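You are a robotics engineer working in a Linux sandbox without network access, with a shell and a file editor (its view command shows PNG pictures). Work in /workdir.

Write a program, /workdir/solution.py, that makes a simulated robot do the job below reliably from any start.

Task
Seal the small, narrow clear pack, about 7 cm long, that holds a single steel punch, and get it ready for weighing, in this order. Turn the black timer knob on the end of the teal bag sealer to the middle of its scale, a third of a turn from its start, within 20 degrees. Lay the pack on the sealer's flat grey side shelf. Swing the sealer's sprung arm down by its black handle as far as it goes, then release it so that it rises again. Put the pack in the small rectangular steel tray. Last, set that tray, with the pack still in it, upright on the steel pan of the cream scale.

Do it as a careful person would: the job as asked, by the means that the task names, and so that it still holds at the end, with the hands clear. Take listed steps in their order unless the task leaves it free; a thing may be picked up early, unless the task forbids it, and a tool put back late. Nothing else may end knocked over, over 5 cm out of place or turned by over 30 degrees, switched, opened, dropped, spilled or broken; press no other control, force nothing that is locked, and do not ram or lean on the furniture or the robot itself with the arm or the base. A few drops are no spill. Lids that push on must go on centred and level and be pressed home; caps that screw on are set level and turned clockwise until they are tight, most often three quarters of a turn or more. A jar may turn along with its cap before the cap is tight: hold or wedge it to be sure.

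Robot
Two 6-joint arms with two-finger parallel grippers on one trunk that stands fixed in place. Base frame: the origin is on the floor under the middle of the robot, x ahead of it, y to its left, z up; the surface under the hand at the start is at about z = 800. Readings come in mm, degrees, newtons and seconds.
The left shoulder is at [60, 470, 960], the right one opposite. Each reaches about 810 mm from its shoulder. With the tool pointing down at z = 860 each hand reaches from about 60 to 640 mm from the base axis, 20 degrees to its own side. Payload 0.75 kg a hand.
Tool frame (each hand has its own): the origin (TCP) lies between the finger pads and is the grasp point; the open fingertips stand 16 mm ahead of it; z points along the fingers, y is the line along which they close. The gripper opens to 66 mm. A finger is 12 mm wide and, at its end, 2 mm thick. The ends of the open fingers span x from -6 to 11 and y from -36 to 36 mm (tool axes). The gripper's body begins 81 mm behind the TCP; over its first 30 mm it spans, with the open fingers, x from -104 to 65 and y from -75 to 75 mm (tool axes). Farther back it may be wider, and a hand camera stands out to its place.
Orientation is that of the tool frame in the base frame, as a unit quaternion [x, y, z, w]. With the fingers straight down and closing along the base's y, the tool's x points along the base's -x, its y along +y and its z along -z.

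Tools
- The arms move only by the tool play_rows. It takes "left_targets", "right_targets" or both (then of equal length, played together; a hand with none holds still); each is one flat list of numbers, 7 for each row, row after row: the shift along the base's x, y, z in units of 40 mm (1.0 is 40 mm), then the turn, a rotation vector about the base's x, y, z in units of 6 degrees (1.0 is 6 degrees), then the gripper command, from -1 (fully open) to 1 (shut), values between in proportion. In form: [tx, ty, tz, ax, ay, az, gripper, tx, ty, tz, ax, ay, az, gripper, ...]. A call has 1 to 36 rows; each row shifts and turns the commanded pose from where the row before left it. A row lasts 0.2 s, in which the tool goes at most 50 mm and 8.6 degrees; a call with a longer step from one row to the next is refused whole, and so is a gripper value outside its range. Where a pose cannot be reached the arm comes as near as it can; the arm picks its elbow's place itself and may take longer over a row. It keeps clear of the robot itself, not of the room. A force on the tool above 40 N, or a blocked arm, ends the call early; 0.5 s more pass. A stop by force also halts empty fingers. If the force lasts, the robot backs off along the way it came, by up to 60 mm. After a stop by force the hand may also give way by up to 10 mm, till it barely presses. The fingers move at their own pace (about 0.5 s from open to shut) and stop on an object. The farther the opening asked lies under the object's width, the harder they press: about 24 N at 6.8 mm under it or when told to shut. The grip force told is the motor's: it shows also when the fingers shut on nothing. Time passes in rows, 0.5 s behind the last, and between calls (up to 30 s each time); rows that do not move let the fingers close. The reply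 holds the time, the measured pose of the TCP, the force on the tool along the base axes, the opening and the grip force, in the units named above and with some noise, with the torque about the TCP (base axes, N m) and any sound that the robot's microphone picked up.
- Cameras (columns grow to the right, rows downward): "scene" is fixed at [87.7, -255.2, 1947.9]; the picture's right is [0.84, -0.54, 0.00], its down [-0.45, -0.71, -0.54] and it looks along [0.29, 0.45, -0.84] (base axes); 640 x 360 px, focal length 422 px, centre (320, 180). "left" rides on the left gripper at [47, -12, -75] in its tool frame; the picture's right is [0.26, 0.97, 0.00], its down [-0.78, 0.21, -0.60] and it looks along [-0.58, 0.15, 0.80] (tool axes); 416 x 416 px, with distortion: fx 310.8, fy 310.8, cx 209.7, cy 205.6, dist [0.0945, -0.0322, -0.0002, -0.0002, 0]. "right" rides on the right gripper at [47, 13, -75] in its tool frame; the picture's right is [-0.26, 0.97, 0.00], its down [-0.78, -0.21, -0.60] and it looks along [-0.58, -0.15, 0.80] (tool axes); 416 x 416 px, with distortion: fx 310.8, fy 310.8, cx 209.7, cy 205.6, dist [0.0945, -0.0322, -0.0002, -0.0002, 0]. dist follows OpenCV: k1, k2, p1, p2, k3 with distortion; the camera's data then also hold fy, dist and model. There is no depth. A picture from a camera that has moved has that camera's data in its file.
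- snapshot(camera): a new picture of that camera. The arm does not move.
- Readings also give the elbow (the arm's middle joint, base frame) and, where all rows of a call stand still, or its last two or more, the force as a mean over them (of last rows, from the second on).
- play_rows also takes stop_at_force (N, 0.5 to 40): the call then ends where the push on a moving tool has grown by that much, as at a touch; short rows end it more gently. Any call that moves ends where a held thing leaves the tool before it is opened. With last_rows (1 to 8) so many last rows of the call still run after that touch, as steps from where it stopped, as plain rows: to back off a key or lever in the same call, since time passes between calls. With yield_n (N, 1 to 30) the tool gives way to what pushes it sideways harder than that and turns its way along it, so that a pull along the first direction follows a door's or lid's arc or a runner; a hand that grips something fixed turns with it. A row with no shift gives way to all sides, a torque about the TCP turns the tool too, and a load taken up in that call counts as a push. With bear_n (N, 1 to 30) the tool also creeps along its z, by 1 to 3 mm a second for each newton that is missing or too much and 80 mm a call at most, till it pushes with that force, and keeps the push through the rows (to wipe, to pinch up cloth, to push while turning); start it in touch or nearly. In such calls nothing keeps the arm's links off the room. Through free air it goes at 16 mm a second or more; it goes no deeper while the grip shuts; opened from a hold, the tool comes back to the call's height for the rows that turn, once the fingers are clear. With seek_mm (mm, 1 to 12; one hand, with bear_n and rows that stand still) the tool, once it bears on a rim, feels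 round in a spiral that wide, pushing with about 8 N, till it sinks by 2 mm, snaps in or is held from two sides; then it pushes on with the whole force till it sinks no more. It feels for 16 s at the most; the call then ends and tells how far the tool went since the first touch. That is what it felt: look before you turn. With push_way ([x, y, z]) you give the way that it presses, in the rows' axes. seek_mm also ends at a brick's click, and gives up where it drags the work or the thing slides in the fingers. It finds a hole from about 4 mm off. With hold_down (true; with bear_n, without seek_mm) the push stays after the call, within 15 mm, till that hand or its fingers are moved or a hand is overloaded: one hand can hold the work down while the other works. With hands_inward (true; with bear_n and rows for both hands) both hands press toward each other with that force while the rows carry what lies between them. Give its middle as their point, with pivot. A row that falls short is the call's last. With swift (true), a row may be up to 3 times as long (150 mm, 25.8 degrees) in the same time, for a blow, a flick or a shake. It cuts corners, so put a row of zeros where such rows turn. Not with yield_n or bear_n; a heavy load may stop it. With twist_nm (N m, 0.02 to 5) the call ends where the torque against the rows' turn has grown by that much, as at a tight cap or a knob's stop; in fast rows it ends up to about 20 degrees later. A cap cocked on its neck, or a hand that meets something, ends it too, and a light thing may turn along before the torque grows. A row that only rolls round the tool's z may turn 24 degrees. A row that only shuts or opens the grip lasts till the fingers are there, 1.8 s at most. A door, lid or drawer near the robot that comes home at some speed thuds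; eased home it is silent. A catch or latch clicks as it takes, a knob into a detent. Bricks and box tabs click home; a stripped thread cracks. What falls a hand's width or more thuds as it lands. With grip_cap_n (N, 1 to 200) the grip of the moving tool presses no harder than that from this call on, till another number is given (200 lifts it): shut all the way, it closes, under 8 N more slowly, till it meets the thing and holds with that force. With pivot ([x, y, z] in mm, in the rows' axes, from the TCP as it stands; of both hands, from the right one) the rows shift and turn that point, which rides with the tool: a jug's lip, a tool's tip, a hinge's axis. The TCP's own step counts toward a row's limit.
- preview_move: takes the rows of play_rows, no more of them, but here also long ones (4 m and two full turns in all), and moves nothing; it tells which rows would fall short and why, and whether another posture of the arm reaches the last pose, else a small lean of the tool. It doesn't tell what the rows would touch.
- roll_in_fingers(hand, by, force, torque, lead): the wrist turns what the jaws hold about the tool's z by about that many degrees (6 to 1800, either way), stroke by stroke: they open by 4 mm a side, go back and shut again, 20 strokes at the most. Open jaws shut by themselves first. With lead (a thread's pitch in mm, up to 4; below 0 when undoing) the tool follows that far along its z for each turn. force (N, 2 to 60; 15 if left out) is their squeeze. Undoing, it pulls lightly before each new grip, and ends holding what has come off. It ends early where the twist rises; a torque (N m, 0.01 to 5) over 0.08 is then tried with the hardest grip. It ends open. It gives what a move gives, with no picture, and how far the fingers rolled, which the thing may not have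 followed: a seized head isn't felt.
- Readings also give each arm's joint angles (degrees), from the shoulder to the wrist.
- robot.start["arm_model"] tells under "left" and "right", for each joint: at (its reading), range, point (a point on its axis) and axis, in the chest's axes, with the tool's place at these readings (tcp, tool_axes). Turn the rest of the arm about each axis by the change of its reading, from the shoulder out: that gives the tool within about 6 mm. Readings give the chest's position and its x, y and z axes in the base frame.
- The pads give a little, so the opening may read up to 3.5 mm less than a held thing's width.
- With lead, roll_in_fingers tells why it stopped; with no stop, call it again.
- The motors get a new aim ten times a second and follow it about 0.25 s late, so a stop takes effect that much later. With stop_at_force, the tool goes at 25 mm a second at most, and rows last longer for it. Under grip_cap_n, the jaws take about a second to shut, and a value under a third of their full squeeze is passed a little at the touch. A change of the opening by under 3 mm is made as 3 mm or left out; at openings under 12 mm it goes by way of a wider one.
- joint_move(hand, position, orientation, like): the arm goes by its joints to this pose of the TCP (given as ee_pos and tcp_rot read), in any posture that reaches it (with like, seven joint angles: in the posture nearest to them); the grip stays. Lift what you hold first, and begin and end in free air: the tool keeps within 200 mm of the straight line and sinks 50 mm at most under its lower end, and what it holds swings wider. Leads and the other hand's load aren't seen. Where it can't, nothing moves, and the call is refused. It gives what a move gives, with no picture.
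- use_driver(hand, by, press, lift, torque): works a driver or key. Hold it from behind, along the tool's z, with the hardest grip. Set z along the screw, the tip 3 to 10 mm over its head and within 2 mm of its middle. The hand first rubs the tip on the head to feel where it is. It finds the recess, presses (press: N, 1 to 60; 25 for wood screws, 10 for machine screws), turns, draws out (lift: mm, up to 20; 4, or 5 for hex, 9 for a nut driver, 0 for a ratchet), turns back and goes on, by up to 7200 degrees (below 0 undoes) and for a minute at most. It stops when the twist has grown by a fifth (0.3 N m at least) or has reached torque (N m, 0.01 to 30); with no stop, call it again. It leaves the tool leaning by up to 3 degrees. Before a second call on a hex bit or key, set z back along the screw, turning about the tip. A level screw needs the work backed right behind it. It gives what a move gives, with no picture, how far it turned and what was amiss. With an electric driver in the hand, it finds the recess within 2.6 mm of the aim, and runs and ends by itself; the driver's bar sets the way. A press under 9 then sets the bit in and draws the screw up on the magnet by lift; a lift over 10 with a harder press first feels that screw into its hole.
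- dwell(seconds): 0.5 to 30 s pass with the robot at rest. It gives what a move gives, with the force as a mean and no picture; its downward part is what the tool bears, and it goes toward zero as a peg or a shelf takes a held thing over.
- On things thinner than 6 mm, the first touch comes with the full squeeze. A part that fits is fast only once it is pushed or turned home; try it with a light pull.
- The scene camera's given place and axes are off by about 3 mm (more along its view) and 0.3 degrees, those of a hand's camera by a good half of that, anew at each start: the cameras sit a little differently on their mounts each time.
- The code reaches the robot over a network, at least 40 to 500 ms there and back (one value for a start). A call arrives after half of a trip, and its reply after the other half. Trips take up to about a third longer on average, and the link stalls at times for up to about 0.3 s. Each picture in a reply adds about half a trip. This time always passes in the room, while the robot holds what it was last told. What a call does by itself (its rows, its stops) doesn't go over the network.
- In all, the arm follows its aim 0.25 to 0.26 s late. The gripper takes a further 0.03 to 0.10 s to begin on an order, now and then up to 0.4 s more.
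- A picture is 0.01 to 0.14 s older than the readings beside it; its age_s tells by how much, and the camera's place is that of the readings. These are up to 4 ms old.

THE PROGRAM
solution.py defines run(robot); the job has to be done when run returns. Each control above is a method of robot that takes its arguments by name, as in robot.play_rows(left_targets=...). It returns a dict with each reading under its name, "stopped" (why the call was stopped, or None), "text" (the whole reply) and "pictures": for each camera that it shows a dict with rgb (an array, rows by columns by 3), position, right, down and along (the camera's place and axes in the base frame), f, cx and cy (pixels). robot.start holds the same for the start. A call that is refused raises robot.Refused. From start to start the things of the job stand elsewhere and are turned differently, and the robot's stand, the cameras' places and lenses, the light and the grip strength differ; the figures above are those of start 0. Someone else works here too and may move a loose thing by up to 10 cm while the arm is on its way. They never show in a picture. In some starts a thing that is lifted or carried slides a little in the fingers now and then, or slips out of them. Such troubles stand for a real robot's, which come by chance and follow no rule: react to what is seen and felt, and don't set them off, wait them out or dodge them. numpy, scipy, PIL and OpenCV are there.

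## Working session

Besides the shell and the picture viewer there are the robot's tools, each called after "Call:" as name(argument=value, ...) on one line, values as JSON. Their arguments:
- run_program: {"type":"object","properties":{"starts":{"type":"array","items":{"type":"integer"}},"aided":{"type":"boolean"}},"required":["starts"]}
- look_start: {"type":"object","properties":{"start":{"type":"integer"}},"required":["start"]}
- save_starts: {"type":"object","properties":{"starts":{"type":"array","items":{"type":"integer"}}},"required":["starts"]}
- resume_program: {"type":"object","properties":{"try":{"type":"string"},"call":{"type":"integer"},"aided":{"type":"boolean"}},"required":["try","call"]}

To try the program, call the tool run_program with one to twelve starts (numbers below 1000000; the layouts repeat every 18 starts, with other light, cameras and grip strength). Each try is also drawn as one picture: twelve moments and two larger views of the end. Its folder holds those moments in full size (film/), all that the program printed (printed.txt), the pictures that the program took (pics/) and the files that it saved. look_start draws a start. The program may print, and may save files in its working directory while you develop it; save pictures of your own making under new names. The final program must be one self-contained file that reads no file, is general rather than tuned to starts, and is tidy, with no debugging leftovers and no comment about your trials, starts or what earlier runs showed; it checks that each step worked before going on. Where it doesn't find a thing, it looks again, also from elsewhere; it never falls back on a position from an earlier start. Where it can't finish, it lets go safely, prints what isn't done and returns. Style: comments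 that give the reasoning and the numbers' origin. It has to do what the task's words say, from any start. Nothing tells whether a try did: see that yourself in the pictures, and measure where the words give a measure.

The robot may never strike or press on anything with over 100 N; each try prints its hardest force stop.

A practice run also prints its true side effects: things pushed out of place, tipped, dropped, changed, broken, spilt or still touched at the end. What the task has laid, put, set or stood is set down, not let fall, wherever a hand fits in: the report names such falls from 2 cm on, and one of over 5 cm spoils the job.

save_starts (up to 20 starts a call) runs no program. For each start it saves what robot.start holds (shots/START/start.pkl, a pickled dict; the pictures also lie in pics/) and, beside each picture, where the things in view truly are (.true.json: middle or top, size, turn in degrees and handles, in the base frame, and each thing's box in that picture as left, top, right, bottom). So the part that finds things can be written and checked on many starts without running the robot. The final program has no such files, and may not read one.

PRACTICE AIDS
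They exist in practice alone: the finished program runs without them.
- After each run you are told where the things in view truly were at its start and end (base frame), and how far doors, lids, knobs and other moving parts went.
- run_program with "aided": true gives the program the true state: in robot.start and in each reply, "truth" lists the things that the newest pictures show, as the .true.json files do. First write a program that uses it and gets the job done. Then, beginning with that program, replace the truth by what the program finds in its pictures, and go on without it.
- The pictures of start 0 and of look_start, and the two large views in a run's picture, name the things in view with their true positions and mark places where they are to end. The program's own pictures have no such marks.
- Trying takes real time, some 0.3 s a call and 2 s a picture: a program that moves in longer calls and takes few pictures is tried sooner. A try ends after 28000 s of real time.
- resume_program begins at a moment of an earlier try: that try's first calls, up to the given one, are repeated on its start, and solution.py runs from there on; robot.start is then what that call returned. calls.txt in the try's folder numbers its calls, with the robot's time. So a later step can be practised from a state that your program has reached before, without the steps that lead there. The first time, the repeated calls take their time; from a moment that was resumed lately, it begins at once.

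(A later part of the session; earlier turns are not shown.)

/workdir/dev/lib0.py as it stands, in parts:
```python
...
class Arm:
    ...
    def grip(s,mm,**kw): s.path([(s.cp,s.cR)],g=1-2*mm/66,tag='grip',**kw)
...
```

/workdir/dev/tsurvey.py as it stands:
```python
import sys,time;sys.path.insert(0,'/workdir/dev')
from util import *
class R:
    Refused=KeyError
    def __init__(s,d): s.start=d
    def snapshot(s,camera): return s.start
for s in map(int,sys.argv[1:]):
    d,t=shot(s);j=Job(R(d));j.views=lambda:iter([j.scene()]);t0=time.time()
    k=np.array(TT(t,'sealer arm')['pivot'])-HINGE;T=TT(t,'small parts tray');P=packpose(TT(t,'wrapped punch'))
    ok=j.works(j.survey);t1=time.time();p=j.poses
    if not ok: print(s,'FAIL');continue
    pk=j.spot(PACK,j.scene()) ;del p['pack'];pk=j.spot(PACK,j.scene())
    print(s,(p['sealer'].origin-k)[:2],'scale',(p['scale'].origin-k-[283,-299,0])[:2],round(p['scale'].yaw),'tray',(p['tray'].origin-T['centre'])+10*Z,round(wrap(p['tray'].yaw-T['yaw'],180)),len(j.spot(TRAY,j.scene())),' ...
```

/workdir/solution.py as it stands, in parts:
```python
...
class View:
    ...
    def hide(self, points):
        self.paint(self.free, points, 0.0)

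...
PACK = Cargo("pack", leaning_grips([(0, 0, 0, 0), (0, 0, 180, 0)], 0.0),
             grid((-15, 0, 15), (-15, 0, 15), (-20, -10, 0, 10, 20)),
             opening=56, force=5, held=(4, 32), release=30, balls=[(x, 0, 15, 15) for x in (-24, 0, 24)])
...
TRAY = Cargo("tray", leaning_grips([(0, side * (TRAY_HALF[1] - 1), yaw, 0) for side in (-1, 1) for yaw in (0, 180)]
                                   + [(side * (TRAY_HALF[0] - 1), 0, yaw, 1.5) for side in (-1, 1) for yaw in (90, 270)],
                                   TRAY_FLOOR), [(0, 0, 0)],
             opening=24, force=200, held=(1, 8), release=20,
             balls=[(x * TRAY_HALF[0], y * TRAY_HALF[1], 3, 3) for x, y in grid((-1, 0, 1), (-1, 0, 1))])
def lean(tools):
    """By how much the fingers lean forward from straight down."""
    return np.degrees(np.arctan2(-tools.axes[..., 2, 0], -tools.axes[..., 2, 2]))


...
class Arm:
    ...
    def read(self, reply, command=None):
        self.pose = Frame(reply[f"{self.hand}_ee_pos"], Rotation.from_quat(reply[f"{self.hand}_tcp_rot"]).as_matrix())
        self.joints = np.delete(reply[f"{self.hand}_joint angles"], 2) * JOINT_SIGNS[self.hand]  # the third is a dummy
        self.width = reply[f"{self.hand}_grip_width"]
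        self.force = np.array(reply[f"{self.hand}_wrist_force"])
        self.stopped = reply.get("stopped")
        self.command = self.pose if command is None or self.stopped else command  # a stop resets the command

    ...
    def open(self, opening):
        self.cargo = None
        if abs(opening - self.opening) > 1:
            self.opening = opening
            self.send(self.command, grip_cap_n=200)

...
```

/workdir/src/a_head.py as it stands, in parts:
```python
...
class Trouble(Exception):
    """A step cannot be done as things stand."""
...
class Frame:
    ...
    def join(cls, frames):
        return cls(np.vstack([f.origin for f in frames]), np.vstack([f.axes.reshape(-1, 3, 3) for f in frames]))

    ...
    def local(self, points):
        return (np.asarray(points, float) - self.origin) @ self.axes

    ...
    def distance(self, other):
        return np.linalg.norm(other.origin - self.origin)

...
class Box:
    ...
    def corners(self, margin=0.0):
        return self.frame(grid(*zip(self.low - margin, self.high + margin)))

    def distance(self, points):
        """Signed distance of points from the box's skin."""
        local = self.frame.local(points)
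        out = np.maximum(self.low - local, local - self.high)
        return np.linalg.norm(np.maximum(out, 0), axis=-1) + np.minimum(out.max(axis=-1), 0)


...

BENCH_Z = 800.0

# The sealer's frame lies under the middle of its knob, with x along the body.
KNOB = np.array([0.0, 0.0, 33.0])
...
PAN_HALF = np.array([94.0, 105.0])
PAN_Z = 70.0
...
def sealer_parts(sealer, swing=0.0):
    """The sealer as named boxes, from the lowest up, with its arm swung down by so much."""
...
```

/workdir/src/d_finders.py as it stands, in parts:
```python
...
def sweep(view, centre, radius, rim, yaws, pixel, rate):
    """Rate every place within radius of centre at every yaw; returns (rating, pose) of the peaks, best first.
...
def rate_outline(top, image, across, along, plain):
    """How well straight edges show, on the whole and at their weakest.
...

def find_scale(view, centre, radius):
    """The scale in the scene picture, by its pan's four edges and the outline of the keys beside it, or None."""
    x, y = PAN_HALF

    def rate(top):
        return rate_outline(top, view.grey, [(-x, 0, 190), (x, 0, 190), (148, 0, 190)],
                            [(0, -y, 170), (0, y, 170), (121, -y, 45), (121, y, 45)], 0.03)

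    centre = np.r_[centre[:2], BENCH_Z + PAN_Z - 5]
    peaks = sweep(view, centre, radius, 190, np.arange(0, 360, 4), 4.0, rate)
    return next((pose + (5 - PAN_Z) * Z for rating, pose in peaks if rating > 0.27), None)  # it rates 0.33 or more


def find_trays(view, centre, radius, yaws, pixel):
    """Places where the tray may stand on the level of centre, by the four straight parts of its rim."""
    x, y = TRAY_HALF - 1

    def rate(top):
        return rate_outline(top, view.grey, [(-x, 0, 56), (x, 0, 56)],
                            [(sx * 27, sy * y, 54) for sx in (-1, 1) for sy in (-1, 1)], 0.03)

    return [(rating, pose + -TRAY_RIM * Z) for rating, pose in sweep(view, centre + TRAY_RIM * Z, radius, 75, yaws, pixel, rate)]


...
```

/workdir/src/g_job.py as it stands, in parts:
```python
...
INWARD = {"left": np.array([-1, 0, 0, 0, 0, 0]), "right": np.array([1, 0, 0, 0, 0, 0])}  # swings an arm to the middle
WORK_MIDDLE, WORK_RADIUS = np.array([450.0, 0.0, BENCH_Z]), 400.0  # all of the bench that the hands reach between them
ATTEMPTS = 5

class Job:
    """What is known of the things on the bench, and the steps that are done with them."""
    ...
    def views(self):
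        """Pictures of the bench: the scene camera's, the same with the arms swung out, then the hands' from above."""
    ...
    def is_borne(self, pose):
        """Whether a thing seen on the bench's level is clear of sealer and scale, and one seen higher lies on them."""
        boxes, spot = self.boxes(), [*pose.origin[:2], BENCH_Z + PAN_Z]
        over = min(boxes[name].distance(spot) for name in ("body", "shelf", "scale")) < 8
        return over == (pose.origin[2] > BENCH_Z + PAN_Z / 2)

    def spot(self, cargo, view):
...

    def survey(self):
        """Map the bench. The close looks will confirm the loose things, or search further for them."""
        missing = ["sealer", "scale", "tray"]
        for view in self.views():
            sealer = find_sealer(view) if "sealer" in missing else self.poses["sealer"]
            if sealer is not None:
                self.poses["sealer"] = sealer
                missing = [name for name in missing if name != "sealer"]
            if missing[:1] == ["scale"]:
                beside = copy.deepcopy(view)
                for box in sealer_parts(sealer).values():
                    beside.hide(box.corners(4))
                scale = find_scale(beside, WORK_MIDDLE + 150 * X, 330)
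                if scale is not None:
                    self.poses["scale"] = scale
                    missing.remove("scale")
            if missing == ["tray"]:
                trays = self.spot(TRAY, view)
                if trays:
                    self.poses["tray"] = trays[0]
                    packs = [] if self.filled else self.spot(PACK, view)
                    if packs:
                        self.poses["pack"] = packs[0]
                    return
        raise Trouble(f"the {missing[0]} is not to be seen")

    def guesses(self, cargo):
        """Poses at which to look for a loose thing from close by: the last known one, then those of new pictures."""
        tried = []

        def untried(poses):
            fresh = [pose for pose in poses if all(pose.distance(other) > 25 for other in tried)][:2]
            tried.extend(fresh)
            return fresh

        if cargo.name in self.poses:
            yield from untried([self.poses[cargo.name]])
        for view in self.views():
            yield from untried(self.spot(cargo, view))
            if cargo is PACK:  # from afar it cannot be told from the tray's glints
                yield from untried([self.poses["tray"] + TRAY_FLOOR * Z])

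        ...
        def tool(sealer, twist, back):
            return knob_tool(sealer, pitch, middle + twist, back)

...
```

```bash
cd /workdir && python3 - <<'EOF'
def sub(p,a,b):
    s=open(p).read();assert s.count(a)==1,(p,a,s.count(a));open(p,'w').write(s.replace(a,b))
G='src/g_job.py'
sub(G,'''        """Whether a thing seen on the bench's level is clear of sealer and scale, and one seen higher lies on them."""
        boxes, spot = self.boxes(), [*pose.origin[:2], BENCH_Z + PAN_Z]
        over = min(boxes[name].distance(spot) for name in ("body", "shelf", "scale")) < 8
        return over == (pose.origin[2] > BENCH_Z + PAN_Z / 2)
''','''        """Whether a thing seen on the bench's level is clear of sealer and scale, and one seen higher on shelf or pan."""
        boxes, spot = self.boxes(), [*pose.origin[:2], BENCH_Z + PAN_Z]
        if pose.origin[2] < BENCH_Z + PAN_Z / 2:
            return min(boxes[name].distance(spot) for name in ("body", "shelf", "scale")) > 8
        on_pan = (np.abs(self.poses["scale"].local(spot)[:2]) < PAN_HALF - 15).all()  # and well away from the keys
        return on_pan or boxes["shelf"].distance(spot) < 5
''')
s=open(G).read();a=s.index('    def survey');b=s.index('    def guesses')
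s=s[:a]+'''    def survey(self):
        """Map the bench. The close looks will confirm the loose things, or search further for them."""
        finders = {"sealer": find_sealer,
                   "scale": lambda view: find_scale(view, self.poses["sealer"]),
                   "tray": lambda view: next(iter(self.spot(TRAY, view)), None)}
        for view in self.views():
            for name, finder in list(finders.items()):  # each needs those before it
                pose = finder(view)
                if pose is None:
                    break
                self.poses[name] = pose
                del finders[name]
            if not finders:
                packs = [] if self.filled else self.spot(PACK, view)
                if packs:
                    self.poses["pack"] = packs[0]
                return
        raise Trouble(f"the {next(iter(finders))} is not to be seen")

'''+s[b:]
open(G,'w').write(s)
D='src/d_finders.py'
s=open(D).read();a=s.index('def find_scale');b=s.index('def find_trays')
s=s[:a]+'''def find_scale(view, sealer):
    """The scale in a picture from afar, by its pan's four edges and the outline of the keys beside it, or None."""
    view, (x, y) = copy.deepcopy(view), PAN_HALF
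    for box in sealer_parts(sealer).values():
        view.hide(box.corners(4))

    def rate(top):
        return rate_outline(top, view.grey, [(-x, 0, 190), (x, 0, 190), (148, 0, 190)],
                            [(0, -y, 170), (0, y, 170), (121, -y, 45), (121, y, 45)], 0.03)

    # The edges that show lie about 5 mm below the pan's top. The scale rates 0.33 or more.
    peaks = sweep(view, WORK_MIDDLE + (150, 0, PAN_Z - 5), 330, 190, np.arange(0, 360, 4), 4.0, rate)
    return next((pose + (5 - PAN_Z) * Z for rating, pose in peaks if rating > 0.27), None)


'''+s[b:]
open(D,'w').write(s)
sub(G,'''WORK_MIDDLE, WORK_RADIUS = np.array([450.0, 0.0, BENCH_Z]), 400.0  # all of the bench that the hands reach between them
''','')
sub('src/a_head.py','''BENCH_Z = 800.0
''','''BENCH_Z = 800.0
WORK_MIDDLE, WORK_RADIUS = np.array([450.0, 0.0, BENCH_Z]), 400.0  # all of the bench that the hands reach between them
''')
EOF
cat > dev/spy.py <<'EOF'

import pickle,traceback,time,sys
np.set_printoptions(suppress=True,precision=1,linewidth=250)
LOG=[];CALLS=[];JOB=[]
def chain(n=3):
    fr=sys._getframe(2);who=[]
    while fr and len(who)<n:
        if fr.f_code.co_name not in('play','send','<listcomp>','view','scene','w','follow','works','do','aim_camera'): who.append(fr.f_code.co_name)
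        fr=fr.f_back
    return who
class Spy:
    def __init__(s,r): s.r=r;s.start=r.start;s.Refused=r.Refused;s.last=r.start;s.truth={t['name']:t for t in r.start.get('truth',[])};s.n=0
    def __getattr__(s,name):
        def f(**kw):
            r=getattr(s.r,name)(**kw);s.n+=1;who=chain()
            for t in r.get('truth') or []:
                o=s.truth.get(t['name']);s.truth[t['name']]=t
                if o and 'centre' in t and np.linalg.norm(np.subtract(t['centre'],o['centre']))>6 and t['name']!='sealer arm': print('   MOVED',t['name'],o['centre'],'->',t['centre'],t.get('yaw'),t.get('tilt'))
            if name=='snapshot':
                j=JOB[0];info={n:(p.origin.copy(),p.yaw) for n,p in j.poses.items()}
                for a in j.arms.values():
                    if a.cargo: info['grip']=(a.cargo.name,a.grip.origin.copy(),a.grip.axes.copy())
                c=kw['camera'];LOG.append(dict(tag=who[0],cam=c,pic=r['pictures'][c],read={k:v for k,v in s.last.items() if k not in('pictures','truth')},truth=list(s.truth.values()),info=info));print(s.n,'snap',len(LOG)-1,c,'<'.join(who));return r
            h=kw.get('hand') or ('left' if 'left_targets' in kw else 'right')
            d=np.array(r[h+'_ee_pos'])-s.last[h+'_ee_pos'];s.last=r
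            c=np.reshape(kw[h+'_targets'],(-1,7))[:,:3].sum(0)*40 if name=='play_rows' else np.array(kw['position'])-r[h+'_ee_pos'] if 'position' in kw else ''
            CALLS.append((s.n,name,h,kw,{k:v for k,v in r.items() if k not in('pictures','truth')},who))
            print(f"{s.n} {r['clock']:.1f} {h[0]} {name[:4]} {'<'.join(who[:2])}",np.array(r[h+'_ee_pos']),'cmd',c,'got',d,'f',np.array(r[h+'_wrist_force']).round(),'w',r[h+'_grip_width'],np.delete(r[h+'_joint angles'],2).round() if name=='joint_move' else '',(r['stopped'] or '')[:200],*[l for l in r['text'].split('\n') if 'hear' in l or 'short' in l or 'reach' in l])
            return r
        return f
def fs(p): return None if p is None else f'{p.origin.round(1)} {p.yaw:.0f}'
def tr(n):
    t=JOB[0].robot.truth.get({'pack':'wrapped punch','tray':'small parts tray'}[n]);return t and f"true {t['centre']} {t.get('yaw')} tilt {t.get('tilt')}"
def hook(owner,name,say):
    g=globals();f=g[name] if owner is None else getattr(owner,name)
    def w(*a,**k):
        r=f(*a,**k)
        try: print('   >',name,say(r,*a))
        except Exception as e: print('   > hook',name,e)
        return r
    if owner is None: g[name]=w
    else: setattr(owner,name,w)
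hook(None,'find_dial',lambda r,*a:f"{fs(r[0].pose)} tilt {r[0].tilt} sup {r[0].support:.2f} ptr {r[1]} true {JOB[0].robot.truth.get('sealing time dial',{}).get('now',0)-120}")
hook(None,'find_sealer',lambda r,*a:fs(r))
hook(None,'find_scale',lambda r,*a:fs(r))
hook(None,'find_handle',lambda r,v,s:s.local(r.origin))
hook(None,'find_tray_close',lambda r,*a:(r and f'{fs(r.pose)} tilt {r.tilt} sup {r.support:.2f}',tr('tray')))
hook(None,'find_packs_close',lambda r,*a:([f'{x:.2f} {fs(p)}' for x,p in r[:2]],tr('pack')))
hook(None,'find_punch_end',lambda r,*a:(r[0],round(r[1],2)))
hook(Job,'spot',lambda r,j,c,v:(c.name,[fs(p) for p in r[:3]],tr(c.name)))
hook(Job,'seek',lambda r,j,c,g:f"{c.name} {r.hand} cost {r.cost:.1f} lean {lean(r.tool):.0f} grip {lean(r.grip):.0f} roll {np.degrees(np.arcsin(r.tool.axes[2,1])):.0f} {'' if r.goals is g else 'STOPOVER'}")
hook(Arm,'lower',lambda r,*a:f'early {r:.1f}')
hook(Job,'put',lambda r,j,*a:{n:fs(j.poses[n]) for n in('pack','tray')})
_run=run;_init=Job.__init__
def __init(s,r): _init(s,r);JOB.append(s)
Job.__init__=__init
def run(robot):
    try: _run(Spy(robot))
    except Exception: print(traceback.format_exc())
    finally: pickle.dump(LOG,open('log.pkl','wb'));pickle.dump(CALLS,open('calls.pkl','wb'))
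EOF
python3 dev/tsurvey.py 0 8; cat src/*.py dev/spy.py > solution.py; python3 -m pyflakes solution.py 2>&1 | head; python3 -c "import solution"
```

```text
0 [8.6 4.1] scale [10. -1.] 0 tray [ 5.9 -0.6  0. ] -1 1 pack [18.3 -1.8  0. ] 0 [array([ 457., -485.,    0.]), array([ -59., -467.,    0.])] 3.1s
8 [-4.5 -0.9] scale [-1.4 -3.2] 4 tray [-6.7  1.1  0. ] 0 1 pack [-4.  2.  0.] -9 [array([465., -16.,   0.]), array([129., 219.,   0.])] 3.0s
python3.13: No module named pyflakes
```

Call:
run_program(starts=[3,6,12,14], aided=true)

```text
start 3: the program ran to its end; ended at 247 s after 186 calls; force stops 0; side effects: none; picture: runs/011_start3/film.png
truly, at the start (base frame, mm): sealing time dial middle [371.0, 200.0, 833.0], turned to 0.0 degrees (shut 0.0, open 240.0); wrapped punch middle [451.0, -30.0, 808.0], turned -152.0 degrees; sealer tray top [560.0, 148.0, 875.0], turned -90.0 degrees; sealer arm middle [559.0, 200.0, 976.0], turned to -0.0 degrees (shut 0.0, open 22.0); parts tray top [360.0, -130.0, 804.0], turned 5.0 degrees; small parts tray middle [360.0, -130.0, 810.0], turned 5.0 degrees; scale pan top [654.0, -99.0, 870.0], turned 90.0 degrees
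truly, at the end (base frame, mm): sealing time dial middle [371.0, 200.0, 833.0], turned to 115.9 degrees (shut 0.0, open 240.0); wrapped punch middle [681.0, -95.0, 890.0]; sealer tray top [560.0, 148.0, 875.0], turned -90.0 degrees; sealer arm middle [559.0, 200.0, 976.0], turned to -0.0 degrees (shut 0.0, open 22.0); parts tray top [659.0, -95.0, 874.0], turned 29.0 degrees; small parts tray middle [659.0, -95.0, 880.0], turned 29.0 degrees; scale pan top [654.0, -99.0, 870.0], turned 90.0 degrees
truly, parts that move: sealing time dial turns from 0 (shut) to 240 (open) degrees: 0 at the start, 0 to 115.9 on the way, 115.9 at the end; sealer arm turns from 0 (shut) to 22 (open) degrees: -0 at the start, -0 to 22 on the way, -0 at the end; scale's power key slides from 0 (shut) to 2 (open) mm: -0 at the start, -0 to -0 on the way, -0 at the end; tare key slides from 0 (shut) to 2 (open) mm: -0 at the start, -0 to -0 on the way, -0 at the end
<put [632.4 -63.  929.2] cmd [3.5 0.9 5.5] got [2.5 1.5 4.5] f [-24. -18.  -2.] w 2.3  
   MOVED wrapped punch [682.0, -95.0, 919.0] -> [682.0, -96.0, 900.0] None None
   MOVED small parts tray [658.0, -94.0, 911.0] -> [658.0, -95.0, 891.0] 29.0 6
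172 231.6 r play lower<put [632.8 -64.  909.6] cmd [ -3.5  -2.4 -27.3] got [  0.4  -1.  -19.6] f [5. 5. 3.] w 2.3  
   MOVED wrapped punch [682.0, -96.0, 900.0] -> [682.0, -96.0, 893.0] None None
   MOVED small parts tray [658.0, -95.0, 891.0] -> [659.0, -95.0, 884.0] 28.0 5
173 232.6 r play lower<put [633.4 -64.  901.7] cmd [ -0.7   0.9 -11.9] got [ 0.6  0.  -7.9] f [6. 4. 6.] w 2.3  
174 233.4 r play press_down<lower [633.6 -63.9 900.4] cmd [ 0.  0. -3.] got [ 0.2  0.1 -1.3] f [8. 6. 7.] w 2.3  
175 234.2 r play press_down<lower [633.3 -63.8 898.6] cmd [ 0.  0. -3.] got [-0.3  0.1 -1.8] f [7. 4. 7.] w 2.3  
176 235.0 r play press_down<lower [633.3 -63.7 897.3] cmd [ 0.  0. -3.] got [ 0.   0.1 -1.3] f [-8. -6.  6.] w 2.6  
177 235.8 r play press_down<lower [634.1 -63.4 896.3] cmd [ 0.  0. -3.] got [ 0.8  0.3 -1. ] f [6. 5. 9.] w 2.6  
178 236.7 r play lower<put [633.5 -64.1 895.5] cmd [0.  0.  9.6] got [-0.6 -0.7 -0.8] f [-5. -3.  1.] w 2.6  
   > lower early 6.7
179 238.1 r play open<put [633.2 -64.4 895.5] cmd [0. 0. 0.] got [-0.3 -0.3  0. ] f [ 1. -0.  1.] w 19.8  
180 239.9 r play reach<put [633.  -64.  942.1] cmd [-0.3 -0.2 81.9] got [-0.2  0.4 46.6] f [-4. -3. -8.] w 19.8  
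   > put {'pack': '[681.8 -95.2 874. ] 15', 'tray': '[656. -92. 870.] 30'}
181 241.1 r play open<watch_tray [633.3 -63.6 946.7] cmd [0. 0. 0.] got [0.3 0.4 4.6] f [14. 11. -2.] w 65.5  
182 242.5 r join go<watch_tray [ 578.7 -137.7  949.1] cmd [-0.6 -1.6 27.9] got [-54.6 -74.1   2.4] f [19. 14. -1.] w 65.5 [33. 32. 72. -2. 42.  4.] 
183 snap 23 right watch_tray<weigh<<lambda>
   > find_tray_close ('[651.7 -90.6 873.4] 30 tilt [-1.1 -2.3  0. ] sup 0.91', 'true [659.0, -95.0, 880.0] 29.0 tilt 0')
   > find_packs_close (['1.23 [672.6 -97.3 879.5] 20', '0.09 [ 646.3 -120.1  879.5] 65'], 'true [681.0, -95.0, 890.0] None tilt None')
184 246.4 r join go<park [ 305.2 -469.4 1156.4] cmd [-6.1 -0.4  4.5] got [-273.5 -331.7  207.3] f [12.  1.  8.] w 65.5 [ -0. -19.  91.   0. 108.  -0.] 
185 snap 24 scene views<survey<weigh
   > find_sealer [374.8 204.3 800. ] 0
   > find_scale [656. -92. 800.] 0
   > spot ('tray', ['[658.1 -90.7 870. ] 32', '[ 676.  -159.5  870. ] 0', '[362.8 357.3 800. ] 124'], 'true [659.0, -95.0, 880.0] 29.0 tilt 0')
All done.

start 6: the program ran to its end; ended at 333 s after 225 calls; force stops 1, the hardest at 40 N; side effects: none; picture: runs/011_start6/film.png
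truly, at the start (base frame, mm): sealing time dial middle [371.0, 200.0, 833.0], turned to 0.0 degrees (shut 0.0, open 240.0); wrapped punch middle [468.0, -2.0, 808.0], turned -82.0 degrees; sealer tray top [560.0, 148.0, 875.0], turned -90.0 degrees; sealer arm middle [559.0, 200.0, 976.0], turned to -0.0 degrees (shut 0.0, open 22.0); parts tray top [419.0, -160.0, 804.0], turned -135.0 degrees; small parts tray middle [419.0, -160.0, 810.0], turned -135.0 degrees; scale pan top [654.0, -99.0, 870.0], turned 90.0 degrees
truly, at the end (base frame, mm): sealing time dial middle [371.0, 200.0, 833.0], turned to 115.1 degrees (shut 0.0, open 240.0); wrapped punch middle [664.0, -103.0, 890.0]; sealer tray top [560.0, 148.0, 875.0], turned -90.0 degrees; sealer arm middle [559.0, 200.0, 976.0], turned to -0.0 degrees (shut 0.0, open 22.0); parts tray top [647.0, -92.0, 874.0], turned 150.0 degrees; small parts tray middle [647.0, -92.0, 880.0], turned 150.0 degrees; scale pan top [654.0, -99.0, 870.0], turned 90.0 degrees
truly, parts that move: sealing time dial turns from 0 (shut) to 240 (open) degrees: 0 at the start, 0 to 115.1 on the way, 115.1 at the end; sealer arm turns from 0 (shut) to 22 (open) degrees: -0 at the start, -0 to 22 on the way, -0 at the end; tare key slides from 0 (shut) to 2 (open) mm: -0 at the start, -0 to -0 on the way, -0 at the end; scale's power key slides from 0 (shut) to 2 (open) mm: -0 at the start, -0 to -0 on the way, -0 at the end
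 4
210 314.4 r play lower<put [600.  -73.1 911.7] cmd [ -0.6  -2.1 -49.9] got [ -0.2  -0.2 -17.2] f [4. 2. 4.] w 2.4  
   MOVED wrapped punch [665.0, -102.0, 909.0] -> [664.0, -103.0, 894.0] None None
   MOVED small parts tray [650.0, -91.0, 899.0] -> [649.0, -92.0, 885.0] 152.0 3
211 315.6 r play lower<put [599.6 -74.  897.9] cmd [ -0.7  -1.  -13.8] got [ -0.4  -0.9 -13.8] f [5. 4. 5.] w 2.4  
212 316.6 r play press_down<lower [599.6 -74.2 895.6] cmd [ 0.  0. -3.] got [ 0.  -0.2 -2.3] f [7. 4. 4.] w 2.4  
213 317.5 r play press_down<lower [600.3 -74.1 895.4] cmd [ 0.  0. -3.] got [ 0.7  0.1 -0.2] f [7. 3. 8.] w 2.4  
214 318.5 r play press_down<lower [600.7 -73.9 894.4] cmd [ 0.  0. -3.] got [ 0.4  0.2 -1. ] f [-0.  1.  6.] w 2.4  
215 319.5 r play press_down<lower [600.7 -74.4 893.9] cmd [ 0.  0. -3.] got [ 0.  -0.5 -0.5] f [4. 2. 7.] w 2.3  
216 320.4 r play press_down<lower [601.1 -74.2 892.9] cmd [ 0.  0. -3.] got [ 0.4  0.2 -1. ] f [-11.  -7.   7.] w 2.4  
217 321.5 r play press_down<lower [601.5 -73.9 892.9] cmd [ 0.  0. -3.] got [0.4 0.3 0. ] f [ 1.  1. 10.] w 2.3  
218 322.4 r play lower<put [601.1 -74.1 893. ] cmd [ 0.   0.  12.5] got [-0.4 -0.2  0.1] f [-9. -5.  0.] w 2.3  
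   > lower early 2.8
219 323.7 r play open<put [600.8 -75.7 892.4] cmd [0. 0. 0.] got [-0.3 -1.6 -0.6] f [-8. -4.  1.] w 20.4  
220 325.6 r play reach<put [600.4 -76.  940.3] cmd [-0.2 -0.5 79.1] got [-0.4 -0.3 47.9] f [ -3.  -1. -10.] w 20.4  
   > put {'pack': '[ 674.1 -113.4  874. ] -25', 'tray': '[ 656. -100.  870.] -30'}
221 327.1 r play open<watch_tray [600.9 -76.2 945.7] cmd [0. 0. 0.] got [ 0.5 -0.2  5.4] f [ 0. -1. -7.] w 65.5  
222 328.4 r join go<watch_tray [ 594.4 -167.3  984.8] cmd [-2.6 -2.2 27.4] got [ -6.5 -91.1  39.1] f [24. 10.  2.] w 65.5 [ 23.  34.  60.  24.  58. -45.] 
223 snap 25 right watch_tray<weigh<<lambda>
   > find_tray_close ('[ 646.5 -101.4  872.8] -31 tilt [2.9 2.1 0. ] sup 0.91', 'true [647.0, -92.0, 880.0] 150.0 tilt 0')
   > find_packs_close (['1.07 [ 660.9 -109.4  878.4] -36', '0.11 [ 628.2 -108.4  878.4] 4'], 'true [664.0, -103.0, 890.0] None tilt None')
224 332.4 r join go<park [ 304.8 -469.6 1156.9] cmd [-5.7 -1.9  4. ] got [-289.6 -302.3  172.1] f [10.  2.  9.] w 65.5 [  0. -19.  91.  -0. 108.   0.] 
225 snap 26 scene views<survey<weigh
   > find_sealer [372.2 206.2 800. ] -0
   > find_scale [ 656. -100.  800.] 0
   > spot ('tray', ['[645.1 -88.5 870. ] 152', '[718.8 -30.4 870. ] 4'], 'true [647.0, -92.0, 880.0] 150.0 tilt 0')
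All done.

start 12: the program ran to its end; ended at 335 s after 217 calls; force stops 0; side effects: none; picture: runs/011_start12/film.png
truly, at the start (base frame, mm): sealing time dial middle [371.0, 400.0, 833.0], turned to 0.0 degrees (shut 0.0, open 240.0); wrapped punch middle [337.0, 256.0, 808.0], turned 171.0 degrees; sealer tray top [560.0, 348.0, 875.0], turned -90.0 degrees; sealer arm middle [559.0, 400.0, 976.0], turned to -0.0 degrees (shut 0.0, open 22.0); parts tray top [460.0, -13.0, 804.0], turned -26.0 degrees; small parts tray middle [460.0, -13.0, 810.0], turned -26.0 degrees; scale pan top [654.0, 101.0, 870.0], turned 90.0 degrees; inspection stamp middle [450.0, -700.0, 835.0], turned -90.0 degrees
truly, at the end (base frame, mm): wrapped punch middle [644.0, 91.0, 890.0]; sealer tray top [560.0, 348.0, 875.0], turned -90.0 degrees; sealer arm middle [559.0, 400.0, 976.0], turned to -0.0 degrees (shut 0.0, open 22.0); parts tray top [653.0, 87.0, 874.0], turned -47.0 degrees; small parts tray middle [653.0, 87.0, 880.0], turned -47.0 degrees; scale pan top [654.0, 101.0, 870.0], turned 90.0 degrees; inspection stamp middle [450.0, -700.0, 835.0], turned -90.0 degrees; bag sealer middle [580.0, 338.0, 857.0], turned -90.0 degrees
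truly, parts that move: sealing time dial turns from 0 (shut) to 240 (open) degrees: 0 at the start, 0 to 113.6 on the way, 113.6 at the end; sealer arm turns from 0 (shut) to 22 (open) degrees: -0 at the start, -0 to 22 on the way, -0 at the end; scale's power key slides from 0 (shut) to 2 (open) mm: -0 at the start, -0 to -0 on the way, -0 at the end; tare key slides from 0 (shut) to 2 (open) mm: -0 at the start, -0 to -0 on the way, -0 at the end
h<put [619.7  73.6 926. ] cmd [93.  59.9  0.4] got [92.4 57.1 -1.3] f [-28.  16.  -4.] w 2.3  
204 316.9 l play reach<put [623.   73.7 929.2] cmd [2.9 0.6 4.1] got [3.3 0.1 3.2] f [-10.   6.   0.] w 2.3  
   MOVED wrapped punch [645.0, 92.0, 914.0] -> [643.0, 93.0, 897.0] None None
   MOVED small parts tray [652.0, 89.0, 903.0] -> [650.0, 91.0, 886.0] -46.0 5
205 318.3 l play lower<put [622.   75.3 912.6] cmd [ -2.8   1.4 -25. ] got [ -1.    1.6 -16.6] f [ 4. -4.  5.] w 2.3  
   MOVED wrapped punch [643.0, 93.0, 897.0] -> [644.0, 92.0, 890.0] None None
   MOVED small parts tray [650.0, 91.0, 886.0] -> [652.0, 88.0, 880.0] -46.0 0
206 319.6 l play lower<put [623.1  73.8 905.8] cmd [ -0.7  -2.  -13.3] got [ 1.1 -1.5 -6.8] f [ 4. -2.  8.] w 2.3  
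207 320.6 l play press_down<lower [623.9  73.3 905.8] cmd [ 0.  0. -3.] got [ 0.8 -0.5  0. ] f [ 6. -4. 10.] w 2.3  
208 321.7 l play press_down<lower [624.6  72.8 905.6] cmd [ 0.  0. -3.] got [ 0.7 -0.5 -0.2] f [10. -5. 12.] w 2.3  
209 322.7 l play lower<put [624.7  72.9 905.7] cmd [0.  0.  8.8] got [0.1 0.1 0.1] f [ 6. -5.  5.] w 2.3  
   > lower early 15.5
210 324.1 l play open<put [622.6  74.3 901.1] cmd [0. 0. 0.] got [-2.1  1.4 -4.6] f [ 5. -3.  3.] w 20.4  
211 326.2 l play reach<put [622.4  75.6 947.5] cmd [-1.   0.3 81.3] got [-0.2  1.3 46.4] f [ -2.   2. -10.] w 20.4  
   > put {'pack': '[659.3  99.1 874. ] -45', 'tray': '[652.  96. 870.] 135'}
212 327.4 l play open<watch_tray [622.1  74.8 949.1] cmd [0. 0. 0.] got [-0.3 -0.8  1.6] f [-2.  1. -8.] w 66.0  
213 329.0 l join go<watch_tray [ 574.7  120.2 1021. ] cmd [-4.1  2.7 30.5] got [-47.4  45.4  71.9] f [ 27. -16.   5.] w 66.0 [ 33.  38.  45.   5.  69. -15.] 
214 330.1 l join go<watch_tray [578.  141.8 947.1] cmd [1.6 0.9 2.9] got [  3.3  21.6 -73.9] f [ 5. -3.  6.] w 66.0 [ 31.  42.  49.   5.  69. -15.] 
215 snap 27 left watch_tray<weigh<<lambda>
   > find_tray_close ('[650.9  87.  875. ] 135 tilt [-3.8 -0.2 -0. ] sup 0.93', 'true [653.0, 87.0, 880.0] -47.0 tilt 0')
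   > find_packs_close (['1.19 [652.9  91.2 883. ] -45', '0.47 [671.9  73.7 883. ] -10'], 'true [644.0, 91.0, 890.0] None tilt None')
216 334.2 l join go<park [ 305.3  470.1 1156.2] cmd [-6.2  1.4  4.7] got [-272.7  328.3  209.1] f [12. -1.  8.] w 66.0 [  0. -19.  91.  -0. 108.   0.] 
217 snap 28 scene views<survey<weigh
   > find_sealer [364.7 393.5 800. ] 0
   > find_scale [652.  96. 800.] 0
   > spot ('tray', ['[645.2  81.7 870. ] 136'], 'true [653.0, 87.0, 880.0] -47.0 tilt 0')
All done.

start 14: the program ran to its end; ended at 353 s after 231 calls; force stops 0; side effects: none; picture: runs/011_start14/film.png
truly, at the start (base frame, mm): sealing time dial middle [321.0, 150.0, 833.0], turned to 0.0 degrees (shut 0.0, open 240.0); wrapped punch middle [308.0, -23.0, 808.0], turned -178.0 degrees; sealer tray top [510.0, 98.0, 875.0], turned -90.0 degrees; sealer arm middle [509.0, 150.0, 976.0], turned to -0.0 degrees (shut 0.0, open 22.0); parts tray top [419.0, -167.0, 804.0], turned -42.0 degrees; small parts tray middle [419.0, -167.0, 810.0], turned -42.0 degrees; scale pan top [604.0, -149.0, 870.0], turned 90.0 degrees
truly, at the end (base frame, mm): sealing time dial middle [321.0, 150.0, 833.0], turned to 123.0 degrees (shut 0.0, open 240.0); wrapped punch middle [480.0, 20.0, 891.0]; sealer tray top [510.0, 98.0, 875.0], turned -90.0 degrees; sealer arm middle [509.0, 150.0, 976.0], turned to -0.0 degrees (shut 0.0, open 22.0); parts tray top [419.0, -167.0, 804.0], turned -42.0 degrees; small parts tray middle [419.0, -167.0, 810.0], turned -42.0 degrees; scale pan top [604.0, -149.0, 870.0], turned 90.0 degrees
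truly, parts that move: sealing time dial turns from 0 (shut) to 240 (open) degrees: 0 at the start, 0 to 123 on the way, 123 at the end; sealer arm turns from 0 (shut) to 22 (open) degrees: -0 at the start, -0 to 22 on the way, -0 at the end; scale's power key slides from 0 (shut) to 2 (open) mm: -0 at the start, -0 to -0 on the way, -0 at the end; tare key slides from 0 (shut) to 2 (open) mm: -0 at the start, -0 to -0 on the way, -0 at the end
[2. 3. 4.] w 65.7 [ 56.  37.  64. -12.  63.  38.] 
215 snap 31 right watch_pack<seek<fill_tray
   > find_packs_close (['1.22 [489.   23.7 875. ] 22', '0.60 [527.2  40.2 875. ] -12'], 'true [480.0, 20.0, 891.0] None tilt None')
   > seek pack right cost 0.4 lean 35 grip 35 roll 0 
216 332.4 r join go<take [483.9  20.8 932.1] cmd [ 4.6  2.7 11.5] got [67.3 30.9 11.1] f [-14. -19.  -1.] w 65.7 [ 54.  44.  53. -22.  55.  40.] 
217 333.4 r play open<take [485.1  21.4 932.9] cmd [0. 0. 0.] got [1.2 0.6 0.8] f [-11. -16.  -0.] w 65.7  
218 334.7 r play lower<take [485.   21.9 917.4] cmd [ -1.6  -0.8 -21.5] got [ -0.1   0.5 -15.5] f [2. 5. 5.] w 65.7  
219 336.0 r play lower<take [485.3  21.9 902.7] cmd [ -1.    0.8 -14.9] got [  0.3   0.  -14.7] f [3. 4. 6.] w 65.7  
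220 337.0 r play press_down<lower [484.9  21.6 898.8] cmd [ 0.  0. -3.] got [-0.4 -0.3 -3.9] f [4. 4. 4.] w 65.7  
221 337.9 r play press_down<lower [485.2  21.7 896. ] cmd [ 0.  0. -3.] got [ 0.3  0.1 -2.8] f [2. 3. 6.] w 65.7  
222 338.8 r play press_down<lower [485.6  21.5 894.9] cmd [ 0.  0. -3.] got [ 0.4 -0.2 -1.1] f [1. 1. 7.] w 66.0  
223 339.8 r play press_down<lower [487.   21.4 894.8] cmd [ 0.  0. -3.] got [ 1.4 -0.1 -0.1] f [ 3.  5. 11.] w 66.0  
224 340.7 r play lower<take [487.4  21.3 894.7] cmd [0.  0.  7.1] got [ 0.4 -0.1 -0.1] f [-4. -6.  3.] w 66.0  
   > lower early 3.3
225 snap 32 right punch_offset<take<pick_up
   > find_punch_end (array([-6. ,  9.6]), np.float64(0.55))
226 346.9 r play shut<take [488.9  18.8 895.1] cmd [0. 0. 0.] got [ 1.5 -2.5  0.4] f [4. 3. 6.] w 59.1  
227 347.8 r play shut<take [488.9  18.7 895.1] cmd [0. 0. 0.] got [ 0.  -0.1  0. ] f [4. 2. 5.] w 59.1  
fill_tray: the fingers missed the pack
228 349.0 r play open<back_off [486.9  20.4 895. ] cmd [0. 0. 0.] got [-2.   1.7 -0.1] f [-4. -7.  3.] w 66.0  
229 350.9 r play reach<back_off [472.7  15.2 944.2] cmd [-13.4  -6.   78.9] got [-14.2  -5.2  49.2] f [ 1. -2. -8.] w 66.0  
230 353.0 r join go<park [ 305.  -469.3 1156.2] cmd [-5.9 -0.5  4.7] got [-167.7 -484.5  212. ] f [11.  2.  8.] w 66.0 [  0. -19.  91.  -0. 108.   0.] 
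231 snap 33 scene views<survey<<lambda>
   > find_sealer [327.2 144.7 800. ] -0
   > find_scale [ 612. -152.  800.] 0
   > spot ('tray', ['[ 420.6 -171.2  800. ] 140'], 'true [419.0, -167.0, 810.0] -42.0 tilt 0')
   > spot ('pack', ['[488.   19.1 875. ] 22', '[811.9 139.4 800. ] 7'], 'true [480.0, 20.0, 891.0] None tilt None')
Not done: put the pack in the tray; set the tray on the scale
```

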